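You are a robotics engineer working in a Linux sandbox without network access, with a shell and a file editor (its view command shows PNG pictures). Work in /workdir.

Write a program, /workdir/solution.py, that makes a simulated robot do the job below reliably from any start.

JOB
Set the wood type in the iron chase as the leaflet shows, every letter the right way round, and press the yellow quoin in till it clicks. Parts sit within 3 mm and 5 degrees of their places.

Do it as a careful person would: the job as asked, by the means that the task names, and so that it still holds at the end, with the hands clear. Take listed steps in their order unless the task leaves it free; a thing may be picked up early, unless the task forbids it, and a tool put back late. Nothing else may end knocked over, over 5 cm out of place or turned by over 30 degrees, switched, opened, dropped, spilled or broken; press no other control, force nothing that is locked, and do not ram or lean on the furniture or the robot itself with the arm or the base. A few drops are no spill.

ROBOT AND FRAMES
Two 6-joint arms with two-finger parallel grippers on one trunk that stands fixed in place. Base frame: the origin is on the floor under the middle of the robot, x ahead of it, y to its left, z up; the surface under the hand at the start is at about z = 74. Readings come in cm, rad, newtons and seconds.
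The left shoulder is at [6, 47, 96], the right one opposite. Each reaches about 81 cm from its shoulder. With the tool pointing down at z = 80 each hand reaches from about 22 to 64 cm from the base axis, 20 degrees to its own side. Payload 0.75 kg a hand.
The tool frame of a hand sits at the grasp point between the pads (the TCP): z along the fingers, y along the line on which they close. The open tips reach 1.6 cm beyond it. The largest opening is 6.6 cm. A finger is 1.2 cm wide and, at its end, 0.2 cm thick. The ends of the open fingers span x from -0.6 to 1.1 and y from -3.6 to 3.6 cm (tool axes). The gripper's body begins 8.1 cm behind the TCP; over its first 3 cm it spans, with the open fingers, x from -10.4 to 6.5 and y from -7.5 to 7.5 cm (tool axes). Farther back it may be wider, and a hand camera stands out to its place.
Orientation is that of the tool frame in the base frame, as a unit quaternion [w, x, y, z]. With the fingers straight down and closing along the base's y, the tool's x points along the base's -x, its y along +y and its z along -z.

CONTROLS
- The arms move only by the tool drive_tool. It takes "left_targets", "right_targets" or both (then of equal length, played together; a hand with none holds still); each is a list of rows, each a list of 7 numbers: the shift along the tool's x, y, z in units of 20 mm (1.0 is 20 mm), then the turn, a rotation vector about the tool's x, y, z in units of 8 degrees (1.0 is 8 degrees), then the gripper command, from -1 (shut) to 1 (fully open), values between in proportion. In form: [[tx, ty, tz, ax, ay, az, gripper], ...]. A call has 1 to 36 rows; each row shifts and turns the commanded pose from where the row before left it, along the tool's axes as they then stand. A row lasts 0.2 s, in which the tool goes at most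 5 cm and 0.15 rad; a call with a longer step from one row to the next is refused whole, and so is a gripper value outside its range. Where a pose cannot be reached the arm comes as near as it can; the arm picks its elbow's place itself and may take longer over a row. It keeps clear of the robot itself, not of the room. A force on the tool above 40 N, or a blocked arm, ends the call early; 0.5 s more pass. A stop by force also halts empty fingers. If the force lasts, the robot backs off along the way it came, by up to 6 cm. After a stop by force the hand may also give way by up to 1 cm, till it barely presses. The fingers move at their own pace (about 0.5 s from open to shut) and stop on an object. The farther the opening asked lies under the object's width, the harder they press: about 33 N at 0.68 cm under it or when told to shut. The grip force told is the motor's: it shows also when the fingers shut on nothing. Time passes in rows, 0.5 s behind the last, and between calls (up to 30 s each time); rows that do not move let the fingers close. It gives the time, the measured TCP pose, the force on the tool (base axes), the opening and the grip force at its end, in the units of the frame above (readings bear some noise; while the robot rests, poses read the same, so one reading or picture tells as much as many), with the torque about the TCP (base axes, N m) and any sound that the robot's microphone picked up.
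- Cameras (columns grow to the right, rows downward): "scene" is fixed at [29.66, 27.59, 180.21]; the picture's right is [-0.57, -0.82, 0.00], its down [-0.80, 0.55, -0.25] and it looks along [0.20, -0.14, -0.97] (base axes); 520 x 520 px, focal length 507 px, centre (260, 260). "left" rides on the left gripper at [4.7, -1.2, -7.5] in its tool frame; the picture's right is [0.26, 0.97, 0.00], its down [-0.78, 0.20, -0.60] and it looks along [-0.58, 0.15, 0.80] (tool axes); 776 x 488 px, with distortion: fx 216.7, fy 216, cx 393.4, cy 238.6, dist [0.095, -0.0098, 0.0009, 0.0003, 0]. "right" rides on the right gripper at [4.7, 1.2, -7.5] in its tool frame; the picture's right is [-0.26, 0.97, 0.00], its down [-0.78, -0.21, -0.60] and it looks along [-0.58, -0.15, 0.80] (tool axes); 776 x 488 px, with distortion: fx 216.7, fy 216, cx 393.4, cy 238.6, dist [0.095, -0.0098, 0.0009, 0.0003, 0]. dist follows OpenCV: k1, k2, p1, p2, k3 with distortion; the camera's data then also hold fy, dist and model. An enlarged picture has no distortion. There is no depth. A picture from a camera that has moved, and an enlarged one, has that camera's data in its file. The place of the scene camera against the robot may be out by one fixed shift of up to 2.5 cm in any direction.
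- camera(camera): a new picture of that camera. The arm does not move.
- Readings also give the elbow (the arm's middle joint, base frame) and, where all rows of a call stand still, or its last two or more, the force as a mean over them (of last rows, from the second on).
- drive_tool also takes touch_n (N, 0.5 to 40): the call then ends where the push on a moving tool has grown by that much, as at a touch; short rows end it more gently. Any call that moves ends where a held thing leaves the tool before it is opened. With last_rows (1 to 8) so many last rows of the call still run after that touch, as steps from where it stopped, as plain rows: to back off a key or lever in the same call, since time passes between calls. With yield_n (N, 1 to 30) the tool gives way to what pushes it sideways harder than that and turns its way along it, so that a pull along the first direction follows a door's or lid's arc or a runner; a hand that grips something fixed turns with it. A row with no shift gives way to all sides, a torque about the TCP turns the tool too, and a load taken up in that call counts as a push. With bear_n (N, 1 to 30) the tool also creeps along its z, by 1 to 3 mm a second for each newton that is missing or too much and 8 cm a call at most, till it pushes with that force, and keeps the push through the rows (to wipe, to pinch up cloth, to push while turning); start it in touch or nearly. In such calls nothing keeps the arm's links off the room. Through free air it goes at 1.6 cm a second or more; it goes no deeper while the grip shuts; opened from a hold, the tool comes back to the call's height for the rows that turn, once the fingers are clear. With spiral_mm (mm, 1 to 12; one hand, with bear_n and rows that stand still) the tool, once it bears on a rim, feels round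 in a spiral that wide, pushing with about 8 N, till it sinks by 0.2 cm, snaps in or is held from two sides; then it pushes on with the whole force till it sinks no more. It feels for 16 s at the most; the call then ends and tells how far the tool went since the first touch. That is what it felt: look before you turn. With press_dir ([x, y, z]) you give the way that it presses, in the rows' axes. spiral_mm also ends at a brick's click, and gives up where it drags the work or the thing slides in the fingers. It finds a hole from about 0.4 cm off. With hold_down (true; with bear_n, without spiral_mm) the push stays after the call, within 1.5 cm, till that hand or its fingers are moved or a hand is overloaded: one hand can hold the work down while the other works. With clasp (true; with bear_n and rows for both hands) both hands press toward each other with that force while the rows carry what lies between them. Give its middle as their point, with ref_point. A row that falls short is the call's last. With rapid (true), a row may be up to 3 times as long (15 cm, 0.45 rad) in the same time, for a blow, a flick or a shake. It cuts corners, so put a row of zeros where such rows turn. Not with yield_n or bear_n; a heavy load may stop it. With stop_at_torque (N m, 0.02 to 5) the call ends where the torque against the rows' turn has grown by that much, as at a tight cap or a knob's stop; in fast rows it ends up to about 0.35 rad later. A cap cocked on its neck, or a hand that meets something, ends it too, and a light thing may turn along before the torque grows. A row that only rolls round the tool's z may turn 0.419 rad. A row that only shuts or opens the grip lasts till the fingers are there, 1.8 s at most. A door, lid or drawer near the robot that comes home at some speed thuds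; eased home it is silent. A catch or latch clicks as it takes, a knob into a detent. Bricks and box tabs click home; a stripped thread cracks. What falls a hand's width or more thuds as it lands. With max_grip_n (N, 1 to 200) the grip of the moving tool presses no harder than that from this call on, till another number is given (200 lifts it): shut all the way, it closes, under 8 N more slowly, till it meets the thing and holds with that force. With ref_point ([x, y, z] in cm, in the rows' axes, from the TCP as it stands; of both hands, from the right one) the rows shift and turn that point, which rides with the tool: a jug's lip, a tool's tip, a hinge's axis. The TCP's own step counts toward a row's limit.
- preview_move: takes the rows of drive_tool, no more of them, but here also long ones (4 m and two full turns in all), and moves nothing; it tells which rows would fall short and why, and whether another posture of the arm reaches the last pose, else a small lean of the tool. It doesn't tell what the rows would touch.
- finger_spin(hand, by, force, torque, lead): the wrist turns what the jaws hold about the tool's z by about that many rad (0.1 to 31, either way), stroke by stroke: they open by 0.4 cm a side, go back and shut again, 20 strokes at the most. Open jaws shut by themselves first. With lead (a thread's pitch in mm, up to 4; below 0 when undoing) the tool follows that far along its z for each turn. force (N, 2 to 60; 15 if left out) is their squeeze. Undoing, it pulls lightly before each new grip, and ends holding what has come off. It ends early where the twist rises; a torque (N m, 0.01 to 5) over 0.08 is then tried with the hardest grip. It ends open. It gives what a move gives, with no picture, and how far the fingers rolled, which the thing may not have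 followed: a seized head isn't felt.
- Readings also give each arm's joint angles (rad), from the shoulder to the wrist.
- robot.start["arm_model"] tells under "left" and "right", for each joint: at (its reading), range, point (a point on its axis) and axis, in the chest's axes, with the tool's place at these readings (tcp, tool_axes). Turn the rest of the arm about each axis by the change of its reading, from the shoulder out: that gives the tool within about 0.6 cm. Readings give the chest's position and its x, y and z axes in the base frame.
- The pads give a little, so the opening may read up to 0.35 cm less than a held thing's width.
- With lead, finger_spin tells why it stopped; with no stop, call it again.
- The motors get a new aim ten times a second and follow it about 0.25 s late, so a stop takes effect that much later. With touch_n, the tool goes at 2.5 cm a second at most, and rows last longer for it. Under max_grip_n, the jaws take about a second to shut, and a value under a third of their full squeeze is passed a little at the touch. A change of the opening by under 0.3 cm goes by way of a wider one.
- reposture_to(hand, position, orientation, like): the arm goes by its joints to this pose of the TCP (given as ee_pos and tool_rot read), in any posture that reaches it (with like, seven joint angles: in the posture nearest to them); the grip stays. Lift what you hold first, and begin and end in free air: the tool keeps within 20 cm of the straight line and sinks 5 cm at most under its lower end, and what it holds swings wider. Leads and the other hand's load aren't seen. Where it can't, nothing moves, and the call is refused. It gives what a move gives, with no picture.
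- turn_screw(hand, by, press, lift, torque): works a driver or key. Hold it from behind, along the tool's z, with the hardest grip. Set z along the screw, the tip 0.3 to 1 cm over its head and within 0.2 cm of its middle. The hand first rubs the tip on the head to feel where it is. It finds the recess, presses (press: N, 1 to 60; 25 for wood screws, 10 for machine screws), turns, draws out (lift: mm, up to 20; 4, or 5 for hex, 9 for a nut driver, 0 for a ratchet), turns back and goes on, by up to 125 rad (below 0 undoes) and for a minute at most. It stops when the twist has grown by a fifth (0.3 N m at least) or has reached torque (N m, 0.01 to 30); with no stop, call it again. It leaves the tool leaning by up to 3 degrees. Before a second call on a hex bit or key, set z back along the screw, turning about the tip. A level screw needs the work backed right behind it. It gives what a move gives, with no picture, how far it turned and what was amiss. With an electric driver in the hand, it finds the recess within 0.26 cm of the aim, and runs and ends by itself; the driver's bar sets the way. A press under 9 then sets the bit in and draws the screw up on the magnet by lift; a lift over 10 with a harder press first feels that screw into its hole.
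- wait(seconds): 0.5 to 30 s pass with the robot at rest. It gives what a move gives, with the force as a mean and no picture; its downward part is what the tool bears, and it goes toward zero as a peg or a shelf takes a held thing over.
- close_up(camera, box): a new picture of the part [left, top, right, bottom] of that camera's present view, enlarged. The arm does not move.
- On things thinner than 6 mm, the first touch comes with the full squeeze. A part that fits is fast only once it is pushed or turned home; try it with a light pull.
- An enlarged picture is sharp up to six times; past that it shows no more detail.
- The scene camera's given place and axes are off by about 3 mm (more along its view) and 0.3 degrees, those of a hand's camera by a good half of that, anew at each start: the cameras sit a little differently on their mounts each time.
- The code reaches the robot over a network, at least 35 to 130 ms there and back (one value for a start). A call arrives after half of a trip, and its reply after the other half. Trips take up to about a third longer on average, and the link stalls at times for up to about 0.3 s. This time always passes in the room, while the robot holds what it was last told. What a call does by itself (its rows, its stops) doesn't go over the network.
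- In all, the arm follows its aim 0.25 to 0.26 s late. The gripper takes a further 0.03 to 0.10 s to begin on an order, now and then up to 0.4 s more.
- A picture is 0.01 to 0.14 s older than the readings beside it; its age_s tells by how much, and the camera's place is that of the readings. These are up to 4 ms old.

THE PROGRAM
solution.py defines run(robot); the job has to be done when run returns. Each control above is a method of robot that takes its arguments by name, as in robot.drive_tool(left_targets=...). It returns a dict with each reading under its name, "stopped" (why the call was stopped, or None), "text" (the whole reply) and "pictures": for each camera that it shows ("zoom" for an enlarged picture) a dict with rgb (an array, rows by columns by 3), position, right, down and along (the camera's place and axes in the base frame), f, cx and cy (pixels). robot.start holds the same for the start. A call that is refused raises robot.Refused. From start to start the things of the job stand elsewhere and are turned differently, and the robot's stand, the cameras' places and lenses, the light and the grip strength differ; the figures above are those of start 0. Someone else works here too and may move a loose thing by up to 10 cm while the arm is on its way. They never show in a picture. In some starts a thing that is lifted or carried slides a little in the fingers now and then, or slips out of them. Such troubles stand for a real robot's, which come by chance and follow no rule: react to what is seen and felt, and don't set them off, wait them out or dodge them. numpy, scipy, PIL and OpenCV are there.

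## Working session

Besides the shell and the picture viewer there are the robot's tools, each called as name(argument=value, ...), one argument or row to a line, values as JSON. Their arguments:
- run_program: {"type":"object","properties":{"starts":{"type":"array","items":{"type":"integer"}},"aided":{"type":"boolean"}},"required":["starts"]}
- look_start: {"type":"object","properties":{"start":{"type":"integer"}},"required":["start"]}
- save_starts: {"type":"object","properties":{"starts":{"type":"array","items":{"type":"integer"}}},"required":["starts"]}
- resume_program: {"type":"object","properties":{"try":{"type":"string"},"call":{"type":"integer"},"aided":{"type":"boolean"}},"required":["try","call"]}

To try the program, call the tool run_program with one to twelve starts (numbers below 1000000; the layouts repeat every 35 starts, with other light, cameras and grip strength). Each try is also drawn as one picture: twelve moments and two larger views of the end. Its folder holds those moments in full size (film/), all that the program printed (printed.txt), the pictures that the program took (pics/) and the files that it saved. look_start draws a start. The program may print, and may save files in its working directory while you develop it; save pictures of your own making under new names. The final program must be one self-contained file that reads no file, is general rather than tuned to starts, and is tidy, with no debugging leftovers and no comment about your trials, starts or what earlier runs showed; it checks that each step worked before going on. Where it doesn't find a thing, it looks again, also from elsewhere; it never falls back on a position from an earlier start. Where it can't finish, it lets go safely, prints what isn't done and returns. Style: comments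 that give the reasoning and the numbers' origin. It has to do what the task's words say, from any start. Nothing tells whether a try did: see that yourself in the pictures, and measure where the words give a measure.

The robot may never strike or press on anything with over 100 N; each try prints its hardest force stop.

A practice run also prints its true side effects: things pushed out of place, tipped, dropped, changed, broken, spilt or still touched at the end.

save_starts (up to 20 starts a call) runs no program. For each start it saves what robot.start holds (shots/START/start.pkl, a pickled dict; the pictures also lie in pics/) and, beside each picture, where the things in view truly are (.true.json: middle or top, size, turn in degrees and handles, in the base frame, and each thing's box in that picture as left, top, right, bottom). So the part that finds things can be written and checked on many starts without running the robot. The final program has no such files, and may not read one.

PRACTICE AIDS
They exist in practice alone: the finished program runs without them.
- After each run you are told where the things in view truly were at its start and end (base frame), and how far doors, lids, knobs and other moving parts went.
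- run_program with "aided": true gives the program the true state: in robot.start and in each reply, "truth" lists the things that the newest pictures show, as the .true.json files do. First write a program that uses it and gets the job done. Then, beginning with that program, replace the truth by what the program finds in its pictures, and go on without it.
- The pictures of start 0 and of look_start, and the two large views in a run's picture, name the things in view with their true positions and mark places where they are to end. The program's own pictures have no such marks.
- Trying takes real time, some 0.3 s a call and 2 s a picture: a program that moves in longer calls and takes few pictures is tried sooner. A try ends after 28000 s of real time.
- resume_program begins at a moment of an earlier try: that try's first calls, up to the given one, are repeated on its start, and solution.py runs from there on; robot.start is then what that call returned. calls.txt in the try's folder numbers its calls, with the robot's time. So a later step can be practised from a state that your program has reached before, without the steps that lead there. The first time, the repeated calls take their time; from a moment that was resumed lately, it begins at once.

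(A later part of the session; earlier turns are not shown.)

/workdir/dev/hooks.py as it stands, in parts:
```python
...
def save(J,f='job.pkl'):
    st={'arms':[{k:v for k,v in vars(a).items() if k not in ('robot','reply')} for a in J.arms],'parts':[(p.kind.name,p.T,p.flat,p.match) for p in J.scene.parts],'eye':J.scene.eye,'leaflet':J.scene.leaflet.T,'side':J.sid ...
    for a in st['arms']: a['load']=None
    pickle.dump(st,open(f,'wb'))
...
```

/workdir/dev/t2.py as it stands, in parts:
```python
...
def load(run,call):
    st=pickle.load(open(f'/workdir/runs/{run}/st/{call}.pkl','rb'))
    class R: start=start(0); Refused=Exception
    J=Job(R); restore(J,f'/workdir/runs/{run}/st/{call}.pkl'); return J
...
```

```bash
cd /workdir/runs/037_start232; sed -n 245,298p calls.txt | tr '\n' ';'; echo; ls pics/*.png | awk -F/ '{print $2}' | awk -F_ '$1>=283 && $1<=345' | tr '\n' ' '; python3 - <<'E'
import glob,json
from PIL import Image, ImageDraw
fs=[f for f in sorted(glob.glob('pics/*.png')) if 290<=int(f[5:8])<=340]
ims=[]
for f in fs:
    j=json.load(open(f[:-4]+'.json')); 
    im=Image.open(f).convert('RGB'); im.thumbnail((520,400)); ImageDraw.Draw(im).text((3,3),f,fill=(255,255,0)); ims.append(im)
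    print(f,j.get('position'))
o=Image.new('RGB',(520*4,400*((len(ims)+3)//4)))
for k,i in enumerate(ims): o.paste(i,(520*(k%4),400*(k//4)))
o.save('/tmp/b.png')
E
```

```text
245 536.6 s drive_tool;246 539.3 s drive_tool;247 539.4 s camera;248 539.5 s close_up;249 539.7 s close_up;250 539.9 s close_up;251 540.0 s close_up;252 540.1 s close_up;253 540.3 s close_up;254 540.5 s close_up;255 544.1 s drive_tool;256 550.7 s drive_tool;257 550.8 s close_up;258 553.3 s drive_tool;259 553.3 s close_up;260 556.2 s drive_tool;261 556.2 s close_up;262 558.4 s drive_tool;263 558.5 s close_up;264 567.1 s drive_tool;265 569.9 s drive_tool;266 572.4 s drive_tool;267 579.0 s drive_tool;268 579.1 s close_up;269 581.3 s drive_tool;270 582.3 s drive_tool;271 583.3 s drive_tool;272 584.8 s drive_tool;273 586.5 s drive_tool;274 586.6 s close_up;275 589.4 s drive_tool;276 589.4 s close_up;277 592.0 s drive_tool;278 595.0 s drive_tool;279 596.6 s drive_tool;280 596.6 s close_up;281 597.9 s drive_tool;282 599.5 s drive_tool;283 601.4 s drive_tool;284 603.0 s drive_tool;285 603.8 s reposture_to;286 606.4 s drive_tool;287 606.5 s close_up;288 608.8 s drive_tool;289 610.0 s drive_tool;290 610.9 s drive_tool;291 612.2 s drive_tool;292 613.8 s drive_tool;293 613.9 s close_up;294 620.7 s drive_tool;295 623.4 s drive_tool;296 623.5 s camera;297 623.6 s close_up;298 623.8 s close_up;
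285_scene.png 286_zoom.png 287_zoom.png 288_zoom.png 289_zoom.png 290_zoom.png 291_zoom.png 292_zoom.png 295_zoom.png 297_zoom.png 299_zoom.png 301_zoom.png 307_zoom.png 313_zoom.png 315_zoom.png 319_zoom.png 327_zoom.png 333_zoom.png 336_scene.png 337_zoom.png 338_zoom.png 339_zoom.png 340_zoom.png 341_zoom.png 342_zoom.png 343_zoom.png pics/290_zoom.png [-32.35, -97.51, 187.49]
pics/291_zoom.png [-32.35, -97.51, 187.49]
pics/292_zoom.png [-32.35, -97.51, 187.49]
pics/295_zoom.png [35.31, 8.08, 91.55]
pics/297_zoom.png [46.67, -0.25, 90.87]
pics/299_zoom.png [36.26, -10.17, 86.35]
pics/301_zoom.png [42.99, -9.15, 86.45]
pics/307_zoom.png [38.14, -16.86, 88.03]
pics/313_zoom.png [38.2, -16.93, 89.2]
pics/315_zoom.png [37.16, -3.19, 89.29]
pics/319_zoom.png [37.36, -2.38, 87.03]
pics/327_zoom.png [38.5, -16.93, 89.05]
pics/333_zoom.png [38.19, -16.96, 87.84]
pics/336_scene.png [-32.35, -97.51, 187.49]
pics/337_zoom.png [-32.35, -97.51, 187.49]
pics/338_zoom.png [-32.35, -97.51, 187.49]
pics/339_zoom.png [-32.35, -97.51, 187.49]
pics/340_zoom.png [-32.35, -97.51, 187.49]
```

View /tmp/b.png

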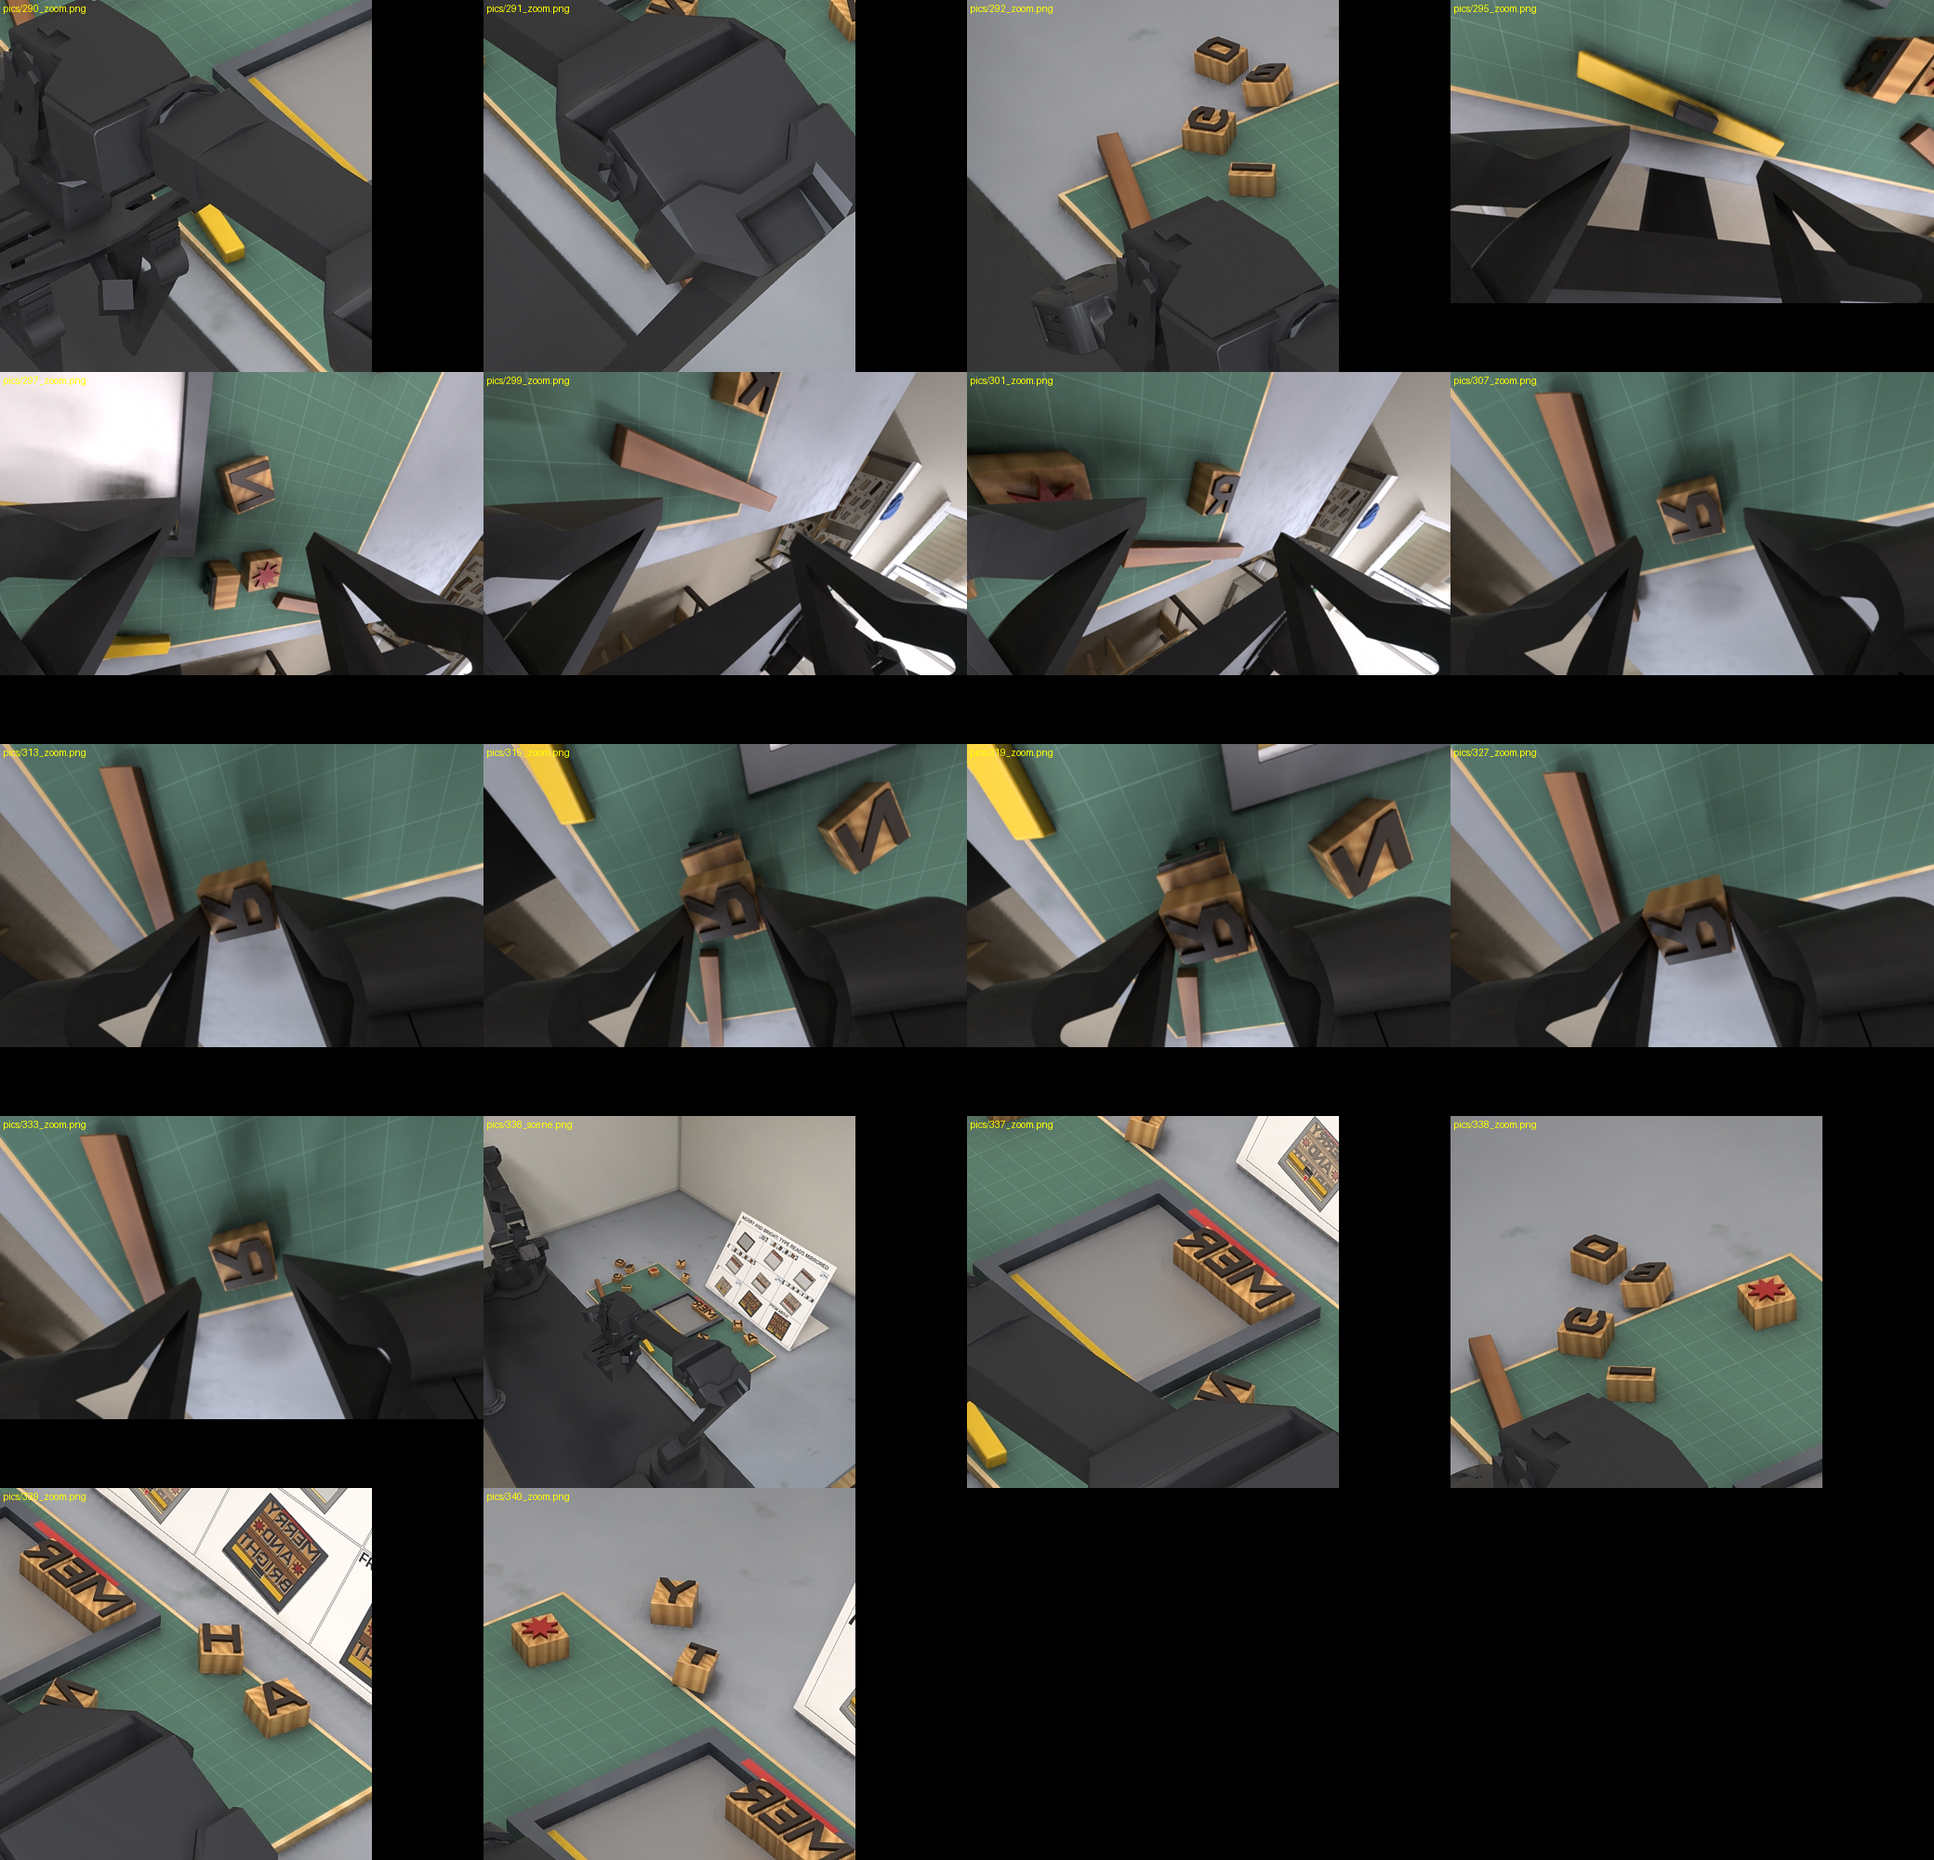

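```bash
cd /workdir/runs/037_start232; python3 - <<'E'
import glob,json
from PIL import Image, ImageDraw
fs=[f for f in sorted(glob.glob('pics/*.png')) if 6<=int(f[5:8])<=284]
print(len(fs))
for part,(a,b) in enumerate(((0,42),(42,90))):
    ims=[]
    for f in fs[a:b]:
        im=Image.open(f).convert('RGB'); im.thumbnail((320,230)); ImageDraw.Draw(im).text((3,3),f[5:8],fill=(255,255,0)); ims.append(im)
    o=Image.new('RGB',(320*6,230*((len(ims)+5)//6)))
    for k,i in enumerate(ims): o.paste(i,(320*(k%6),230*(k//6)))
    o.save('/tmp/b%d.png'%part)
E
```

```text
88
```

View /tmp/b0.png

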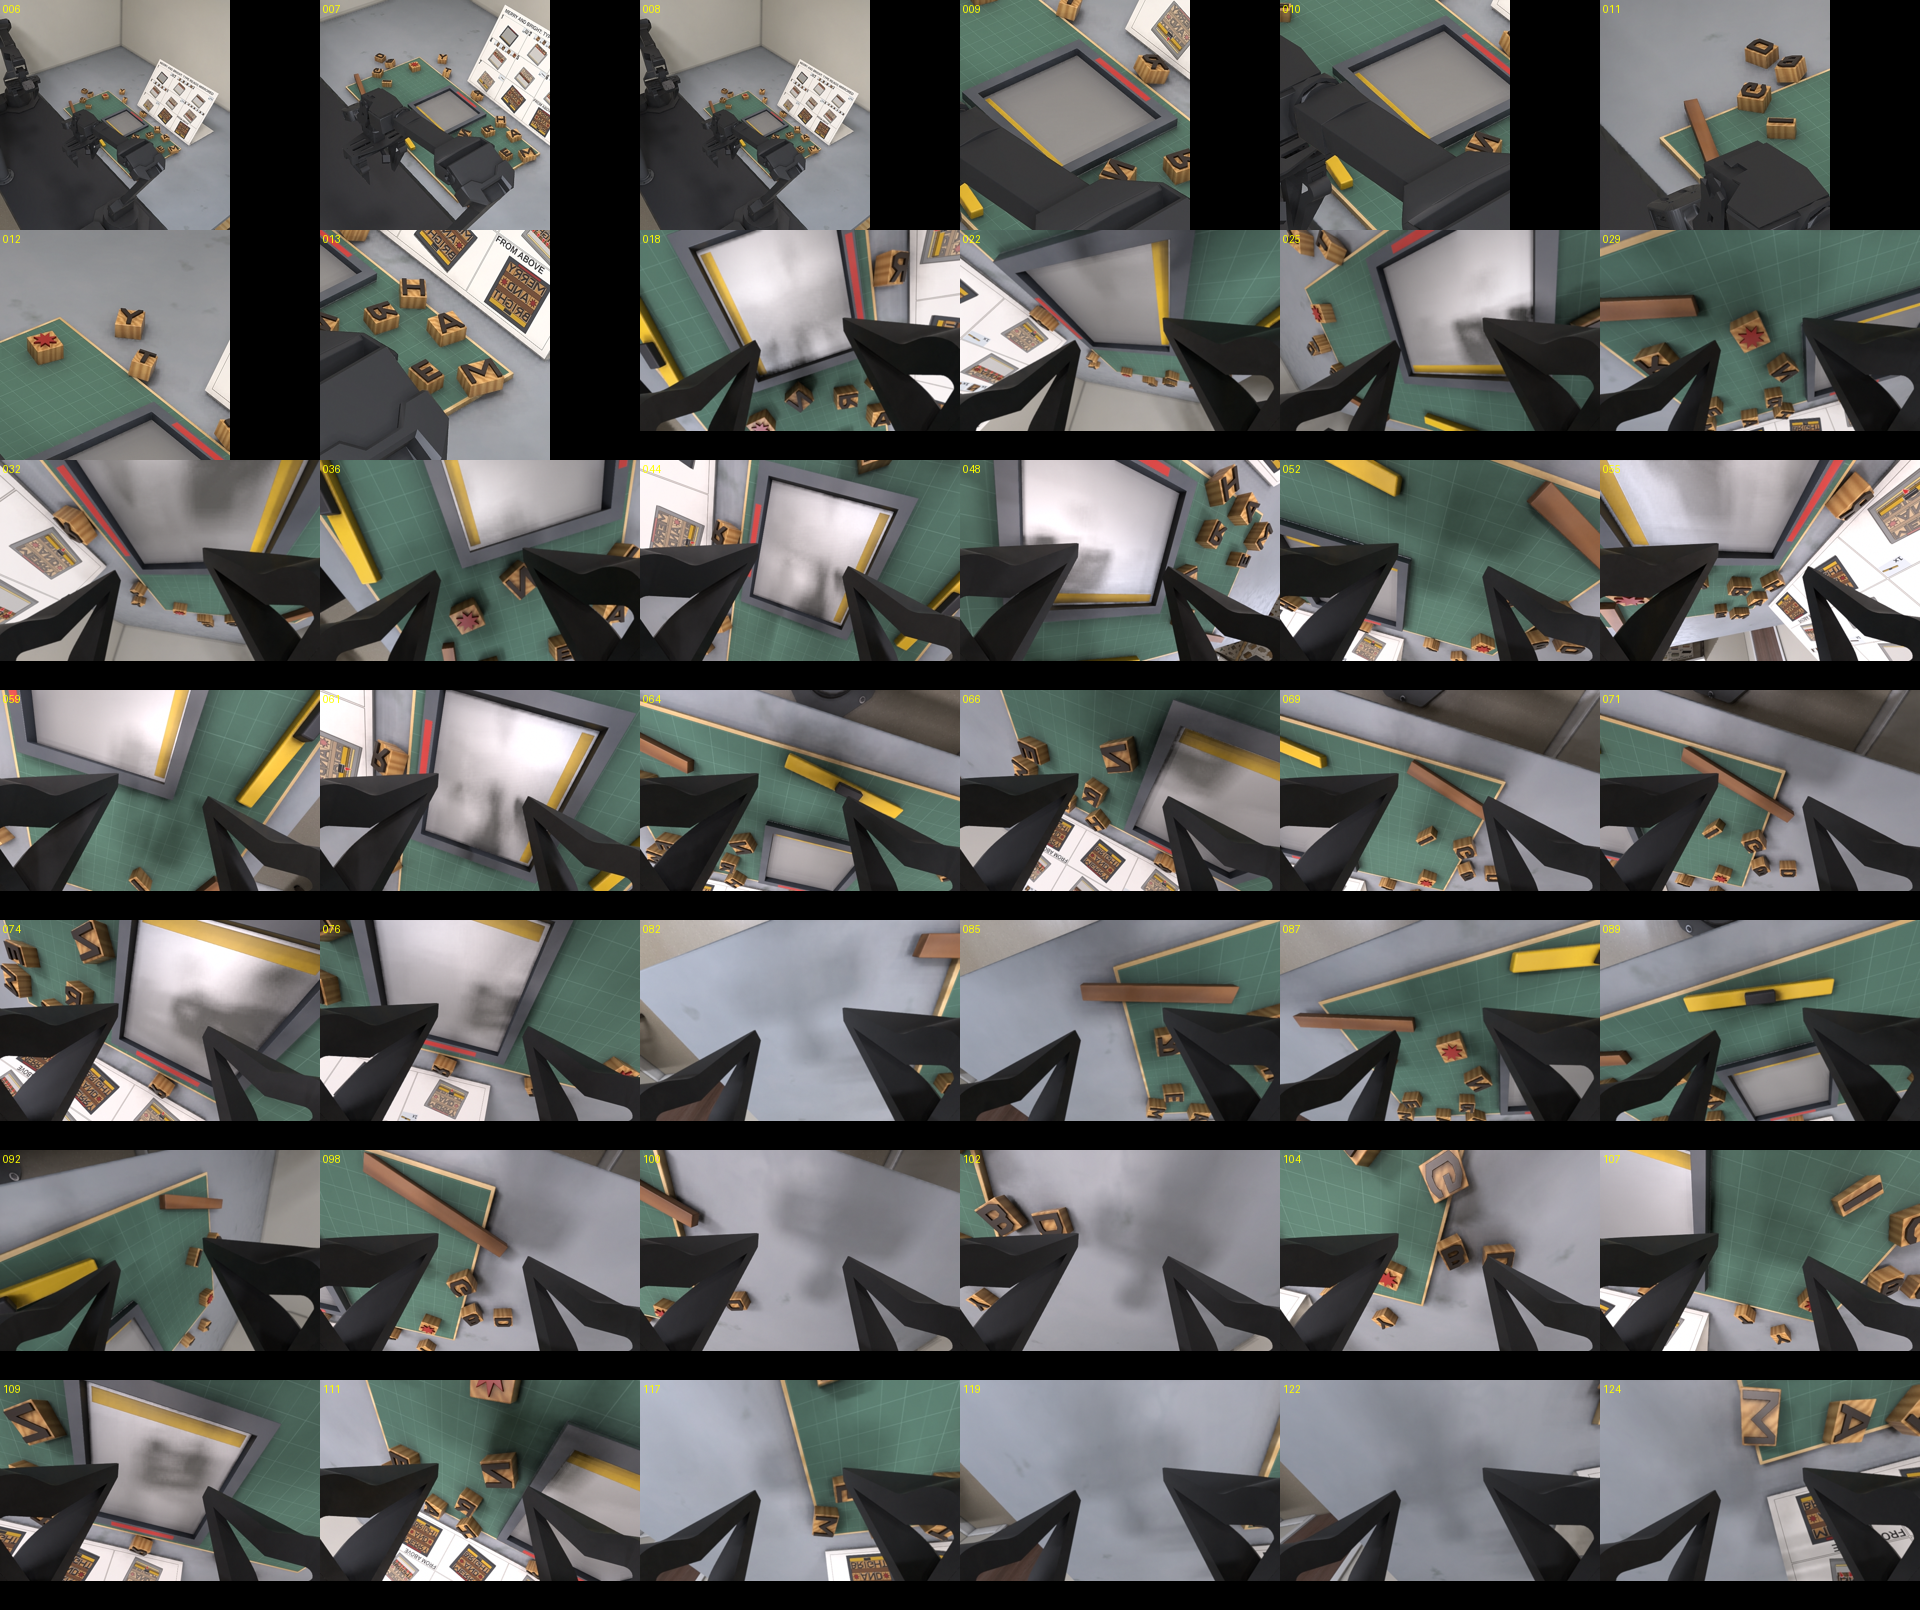

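View /tmp/b1.png

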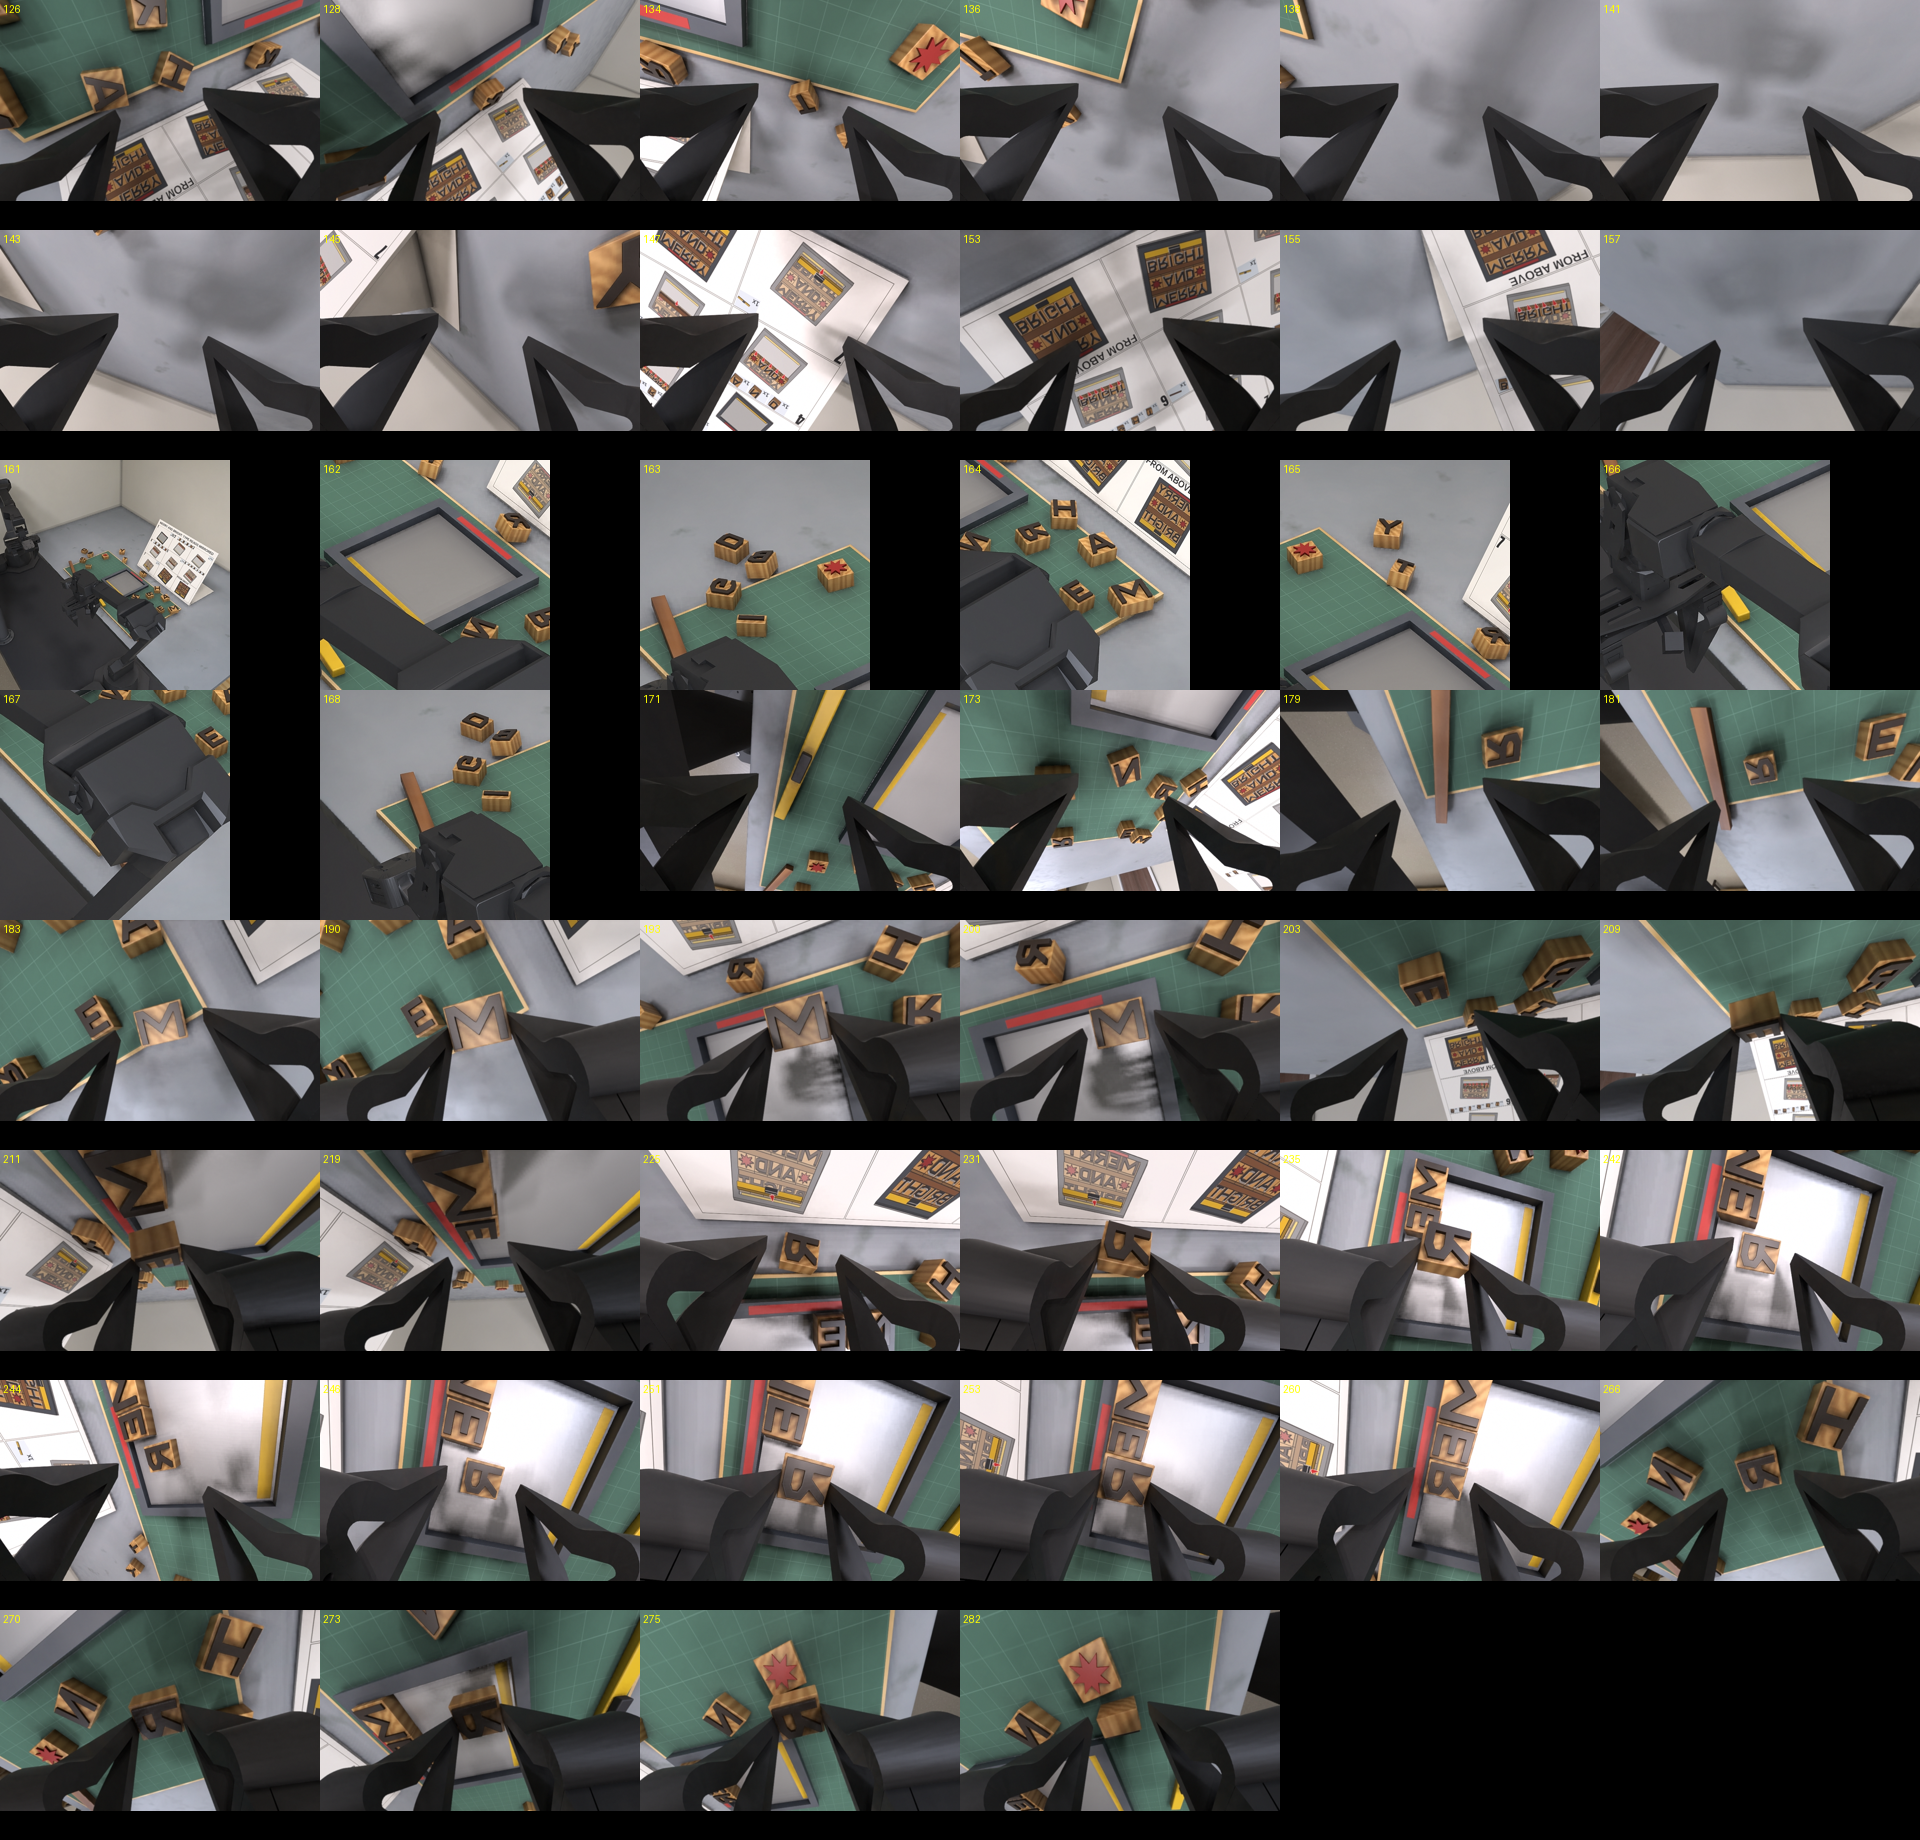

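```bash
cd /workdir; sed -n 1030,1298p solution.py
```

```text
    """A step didn't work, and the bench has to be looked over before the next."""


def read_pose(reply, hand):
    return pose(reply[hand + "_ee_pos"], Rotation.from_quat(np.roll(reply[hand + "_tool_rot"], -1)).as_matrix())


def between(T0, T1, stride):
    """Poses on the straight way from T0 to T1, stride cm or a matching turn apart."""
    step = offset(T1, T0)
    n = int(max(length(step[:3]), 20 * length(step[3:])) / stride) + 1
    return [moved(T0, step * k / n) for k in range(1, n + 1)]


class Arm:
    def __init__(self, robot, name):
        self.robot, self.name, self.side = robot, name, 1 if name == "left" else -1
        self.shoulder = SHOULDER * (1, self.side, 1)
        self.ordered = read_pose(robot.start, name)
        self.mount = inv(self.ordered) @ View.of(robot.start["pictures"][name]).T
        self.base = self.errors = self.doubt = None
        self.start_afresh(pose())
        self.lag = np.c_[np.array([0, 0.01, 0, 0, 0, 0]), STICKING]     # each joint's sag and width
        self.lag_doubt = np.array([np.diag([0.015, 0.15 * width]) ** 2 for width in STICKING])
        self.opening, self.force, self.parked = FULL_GAP, NO_FORCE, False
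        self.load, self.seat = None, None       # the part that is held, and its pose in the tool's frame
        self.taken_at = None                    # the tool's pose and the load's lowest height at the grasp
        self.clicked = self.calibrated = False
        self.read(robot.start)

    def read(self, reply):
        self.q = joints_for(self.shoulder, read_pose(reply, self.name))
        self.gap, self.reply = reply[self.name + "_finger_gap"], reply
        heard = " ".join(line for line in reply["text"].splitlines() if line.startswith("heard"))
        self.clicked = (self.clicked or "snap" in heard or "click" in heard) and "pop" not in heard

    # ---- where the hand truly is -----------------------------------------------------

    def start_afresh(self, base):
        """Forgets the calibration. base is the pose of the robot in the world, as far as it is known."""
        self.base, self.errors, self.doubt = base, np.zeros(24), np.diag(EXPECTED ** 2)

    def slip(self, q):
        """By how much the joints' true angles exceed their readings q."""
        tool, axes, points = chain(self.shoulder, q)
        return self.errors[:6] + self.errors[6:12] * weight_torques(axes, points, tool)

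    @property
    def stand(self):
        return moved(self.base, self.errors[12:18])

    def tool_at(self, q):
        return self.stand @ chain(self.shoulder, q + self.slip(q))[0]

    @property
    def tool(self):
        return self.tool_at(self.q)

    @property
    def lens(self):
        """The camera's pose in the tool's frame."""
        return moved(self.mount, self.errors[18:])

    def joints(self, T):
        """The readings at which the tool truly has the pose T."""
        q = joints_for(self.shoulder, inv(self.stand) @ T)
        return q - self.slip(q)

    def strain(self, T):
        """For each of these poses: 0 if it is easy to reach, about 1 with the arm stretched or the hand
        close to the robot's stand, and infinite beyond that."""
        T = inv(self.stand) @ T
        q = joints_for(self.shoulder, T)
        read = q - self.errors[:6]
        within = ((np.minimum(q, read) > LOWEST) & (np.maximum(q, read) < HIGHEST)).all(-1)
        costs = np.where(within, np.clip(1 - (q[..., 2] - LOWEST[2]) / 0.35, 0, 1) ** 2, np.inf)
        near = within & (T[:, 0, 3] < TRUNK_X + 17)
        x, _, z = np.moveaxis(apply(np.float32(T[near]), np.float32(hand_points(FULL_GAP))), -1, 0)
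        clear = np.maximum(x - TRUNK_X, z - TRUNK_Z).min(-1)
        costs[near] += np.where(clear > 0, np.clip(1 - clear, 0, 1), np.inf)
        return costs

    def photograph(self):
        """A view from the hand's camera, posed as well as the calibration so far allows."""
        view = View.of(self.robot.close_up(camera=self.name, box=HAND_BOX)["pictures"]["zoom"])
        self.q = joints_for(self.shoulder, view.T @ inv(self.mount))
        view.T = self.tool @ self.lens
        return view

    def camera_slopes(self):
        """How the camera's pose changes with each of the errors."""
        tool, axes, points = chain(self.shoulder, self.q + self.slip(self.q))
        torques, stand = weight_torques(axes, points, tool), self.stand
        eye, axes, points = (stand @ tool @ self.lens)[:3, 3], axes @ stand[:3, :3].T, apply(stand, points)
        by_joints = np.c_[np.cross(axes, eye - points), axes].T
        by_stand = np.block([[np.eye(3), np.cross(np.eye(3), eye - stand[:3, 3]).T], [np.zeros((3, 3)), np.eye(3)]])
        return np.hstack([by_joints, by_joints * torques, by_stand, np.kron(np.eye(2), (stand @ tool)[:3, :3])])

    def camera_spread(self):
        """The expected error of the camera's pose, as a step."""
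        slopes = self.camera_slopes()
        return np.sqrt(np.diag(slopes @ self.doubt @ slopes.T))

    def blur(self):
        """By about what angle a drawing of the camera's view may be out, for things 20 cm away."""
        spread = self.camera_spread()
        return spread[3:].max() + spread[:3].max() / 20

    def see(self, surprise, covariance):
        """Learns from the step by which the camera was seen to be off."""
        if length(surprise[3:]) > 6 * self.blur() + DEG:
            self.doubt[:6, :6] += np.diag(EXPECTED[:6] ** 2) / 4      # the joints' zeros were trusted too far
        self.learn(self.camera_slopes(), surprise, covariance)

    def learn(self, slopes, surprise, covariance):
        """One step of a Kalman filter on the errors."""
        gain = self.doubt @ slopes.T @ np.linalg.inv(slopes @ self.doubt @ slopes.T + covariance)
        self.errors = self.errors + gain @ surprise
        self.doubt = self.doubt - gain @ slopes @ self.doubt
        self.doubt = (self.doubt + self.doubt.T) / 2

    # ---- moving ----------------------------------------------------------------------

    def call(self, control, **arguments):
        try:
            self.read(control(**arguments))
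        except self.robot.Refused as refusal:
            raise Setback(f"refused: {refusal}") from None
        if self.reply["stopped"]:
            self.ordered, self.force = read_pose(self.reply, self.name), NO_FORCE
            raise Setback(self.reply["stopped"])

    def drive(self, rows):
        grip = float(2 * self.opening / FULL_GAP - 1)
        rows = [[*map(float, row / np.repeat((2, 8 * DEG), 3)), grip] for row in rows]
        self.call(self.robot.drive_tool, **{self.name + "_targets": rows})

    def grip(self, opening):
        self.opening = min(opening, FULL_GAP)
        self.drive([np.zeros(6)])

    def send(self, aims):
        """Plays joint aims as rows, with steps between where the rows would be too long."""
        rows, poses = [], [self.ordered]
        last = joints_for(self.shoulder, self.ordered)
        for aim in aims:
            for n in itertools.count(1):
                more = [chain(self.shoulder, last + (aim - last) * k / n)[0] for k in range(1, n + 1)]
                steps = [inv(a) @ b for a, b in zip(poses[-1:] + more, more)]
                steps = np.array([np.r_[T[:3, 3], rotvec(T[:3, :3])] for T in steps])
                if length(steps[:, :3]).max() < 4.5 and length(steps[:, 3:]).max() < 0.145:
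                    break
            rows, poses, last = rows + list(steps), poses + more, aim
        for first in range(0, len(rows), 36):
            self.drive(rows[first:first + 36])
            self.ordered = poses[min(first + 36, len(rows))]

    def follow(self, path, force=NO_FORCE, free=True):
        """Leads the joints through the readings in path. Each joint that is to move is aimed past its
        goal by the width it sticks, and all against their sag. The push at the fingertips changes to
        force (N) on the way. After a move that nothing hindered (free), what is left teaches sag and width."""
        start, aims, ways = self.q, [], np.zeros(6)
        turning = start
        tool, axes, points = chain(self.shoulder, path[-1])
        give = np.cross(axes, (apply(tool, TIP) - points) / 100) @ self.stand[:3, :3].T / STIFFNESS[:, None]
        for k, q in enumerate(path):
            going = np.abs(q - turning) > 0.6 * SCATTER
            ways, turning = np.where(going, np.sign(q - turning), ways), np.where(going, q, turning)
            push = self.force + (force - self.force) * (k + 1) / len(path)
            aims.append(q + ways * self.lag[:, 1] - self.lag[:, 0] + give @ push)
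            aims[-1][2] = max(aims[-1][2], STRAIGHT_ELBOW)
        self.lag_doubt += np.diag([0.02, 0.004]) ** 2 * min(length(q - start), 1.0)
        self.force, self.parked = np.array(force, float), False
        self.send(aims + aims[-1:])
        if free and not self.force.any():
            self.learn_lag(self.q - path[-1], ways)

    def learn_lag(self, left, ways):
        """A Kalman filter for each joint that has moved. A miss far beyond the scatter means that
        something held the arm back, and teaches nothing."""
        slopes = np.c_[np.ones(6), -ways]
        spread = np.einsum("ji,jik,jk->j", slopes, self.lag_doubt, slopes) + SCATTER ** 2
        if (np.abs(left) > 3 * np.sqrt(spread) + STICKING)[ways != 0].sum() > 1:
            return
        for j in np.nonzero(ways)[0]:
            doubt = self.lag_doubt[j]
            gain = doubt @ slopes[j] / spread[j]
            self.lag[j] = np.clip(self.lag[j] + gain * left[j], (-0.035, 0.3 * STICKING[j]), (0.035, 1.6 * STICKING[j]))
            self.lag_doubt[j] = doubt - np.outer(gain, slopes[j] @ doubt) + np.diag([0.4, 0.1]) * SCATTER[j] ** 2

    def path_through(self, poses):
        """Readings for a run of near poses, with the tool's roll kept from wrapping round."""
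        path = np.unwrap([self.q] + [self.joints(T) for T in poses], axis=0)[1:]
        path[:, 5] = np.clip(path[:, 5], -3.0, 3.0)
        return path

    def slide(self, T, stride=0.6, **options):
        """Goes straight to the tool pose T."""
        self.follow(self.path_through(between(self.tool, T, stride)), **options)

    def is_over(self, T):
        """Whether the tool is turned about like these poses, and about above them."""
        tool = self.tool
        return ((length(T[..., :2, 3] - tool[:2, 3]) < 1.5)
                & ((T[..., :3, :3] * tool[:3, :3]).sum((-1, -2)) > 1 + 2 * np.cos(15 * DEG)))

    def bodies(self):
        """The two fingers and the load, if any, where they are now."""
        if self.load is None:
            return fingers(self.tool, self.gap)
        self.load.T = self.tool @ self.seat
        return fingers(self.tool, self.gap) + [self.load]

    def points(self):
        """The outline of the hand and its load, in the tool's frame."""
        hand = hand_points(max(self.gap, self.opening))
        return hand if self.load is None else np.vstack([hand, apply(self.seat, self.load.kind.corners)])

    def raised(self, T, floor):
        """T, lifted till all of the hand and its load is above floor."""
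        return shifted(T, EZ * max(floor - apply(T, self.points())[:, 2].min(), 0))

    def travel(self, T, floor, leaflet):
        """Rises above floor and crosses over to T. The wrist goes straight, which keeps it within reach,
        and the tool's roll goes the way that its range allows. The lowest point sinks no lower than
        at either end, and all gives way to the leaflet."""
        start, outline = self.raised(self.tool, floor), self.points()
        path = list(self.path_through(between(self.tool, start, 1.2)))
        rolls = path[-1][5], self.joints(T)[5]
        heights = [apply(X, outline)[:, 2].min() for X in (start, T)]
        wrists = [apply(X, -HAND_LENGTH * EZ) for X in (start, T)]
        tilt = turn_between(start[:3, 2], T[:3, 2])
        n = int(max(length(wrists[1] - wrists[0]) / 2.5, length(tilt) / 0.08, abs(rolls[1] - rolls[0]) / 0.13)) + 3
        for share in (1 - np.cos(np.pi * np.arange(1, n + 1) / n)) / 2:
            X = pose(wrists[0] + (wrists[1] - wrists[0]) * share, rot(tilt * share) @ start[:3, :3])
            X = X @ pose(HAND_LENGTH * EZ)
            roll = rolls[0] + (rolls[1] - rolls[0]) * share
            X = X @ pose(R=rot(EZ * (roll - self.joints(X)[5])))
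            X = shifted(X, EZ * (heights[0] + (heights[1] - heights[0]) * share - apply(X, outline)[:, 2].min()))
            back = max(leaflet.depth(apply(X, outline)).max() + 8 * share * (1 - share), 0)
            q = self.joints(shifted(X, -back * leaflet.T[:3, 0]))
            path.append(np.r_[q[:5], roll])
        self.follow(path)

    def fixed_pose(self, x, y, z, heading):
        """Readings for the fingers pointing down at a point of the base frame, mirrored for the right arm."""
        return joints_for(self.shoulder, pose((x, y * self.side, z), rot(EZ * heading * self.side) @ DOWN))

    def anchor(self):
        """Rows are relative, so the order has to be known: after a stop this sets it anew."""
        T = chain(self.shoulder, self.q - self.lag[:, 0])[0]
        self.call(self.robot.reposture_to, hand=self.name, position=T[:3, 3].tolist(),
                  orientation=np.roll(Rotation.from_matrix(T[:3, :3]).as_quat(), 1).tolist(),
                  like=list(self.reply[self.name + "_joint angles"]))
        self.ordered = T

    def park(self, floor, leaflet):
        """Folds the arm beside the trunk, out of the scene camera's and the other arm's way."""
        if not self.parked:
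            gate = self.fixed_pose(*GATE)
            if leaflet:
                self.travel(self.tool_at(gate), floor, leaflet)
            self.follow([gate, self.fixed_pose(*PARKED)])
            self.parked = True

    def unpark(self):
        if self.parked:
            self.follow([self.fixed_pose(*GATE)])
```

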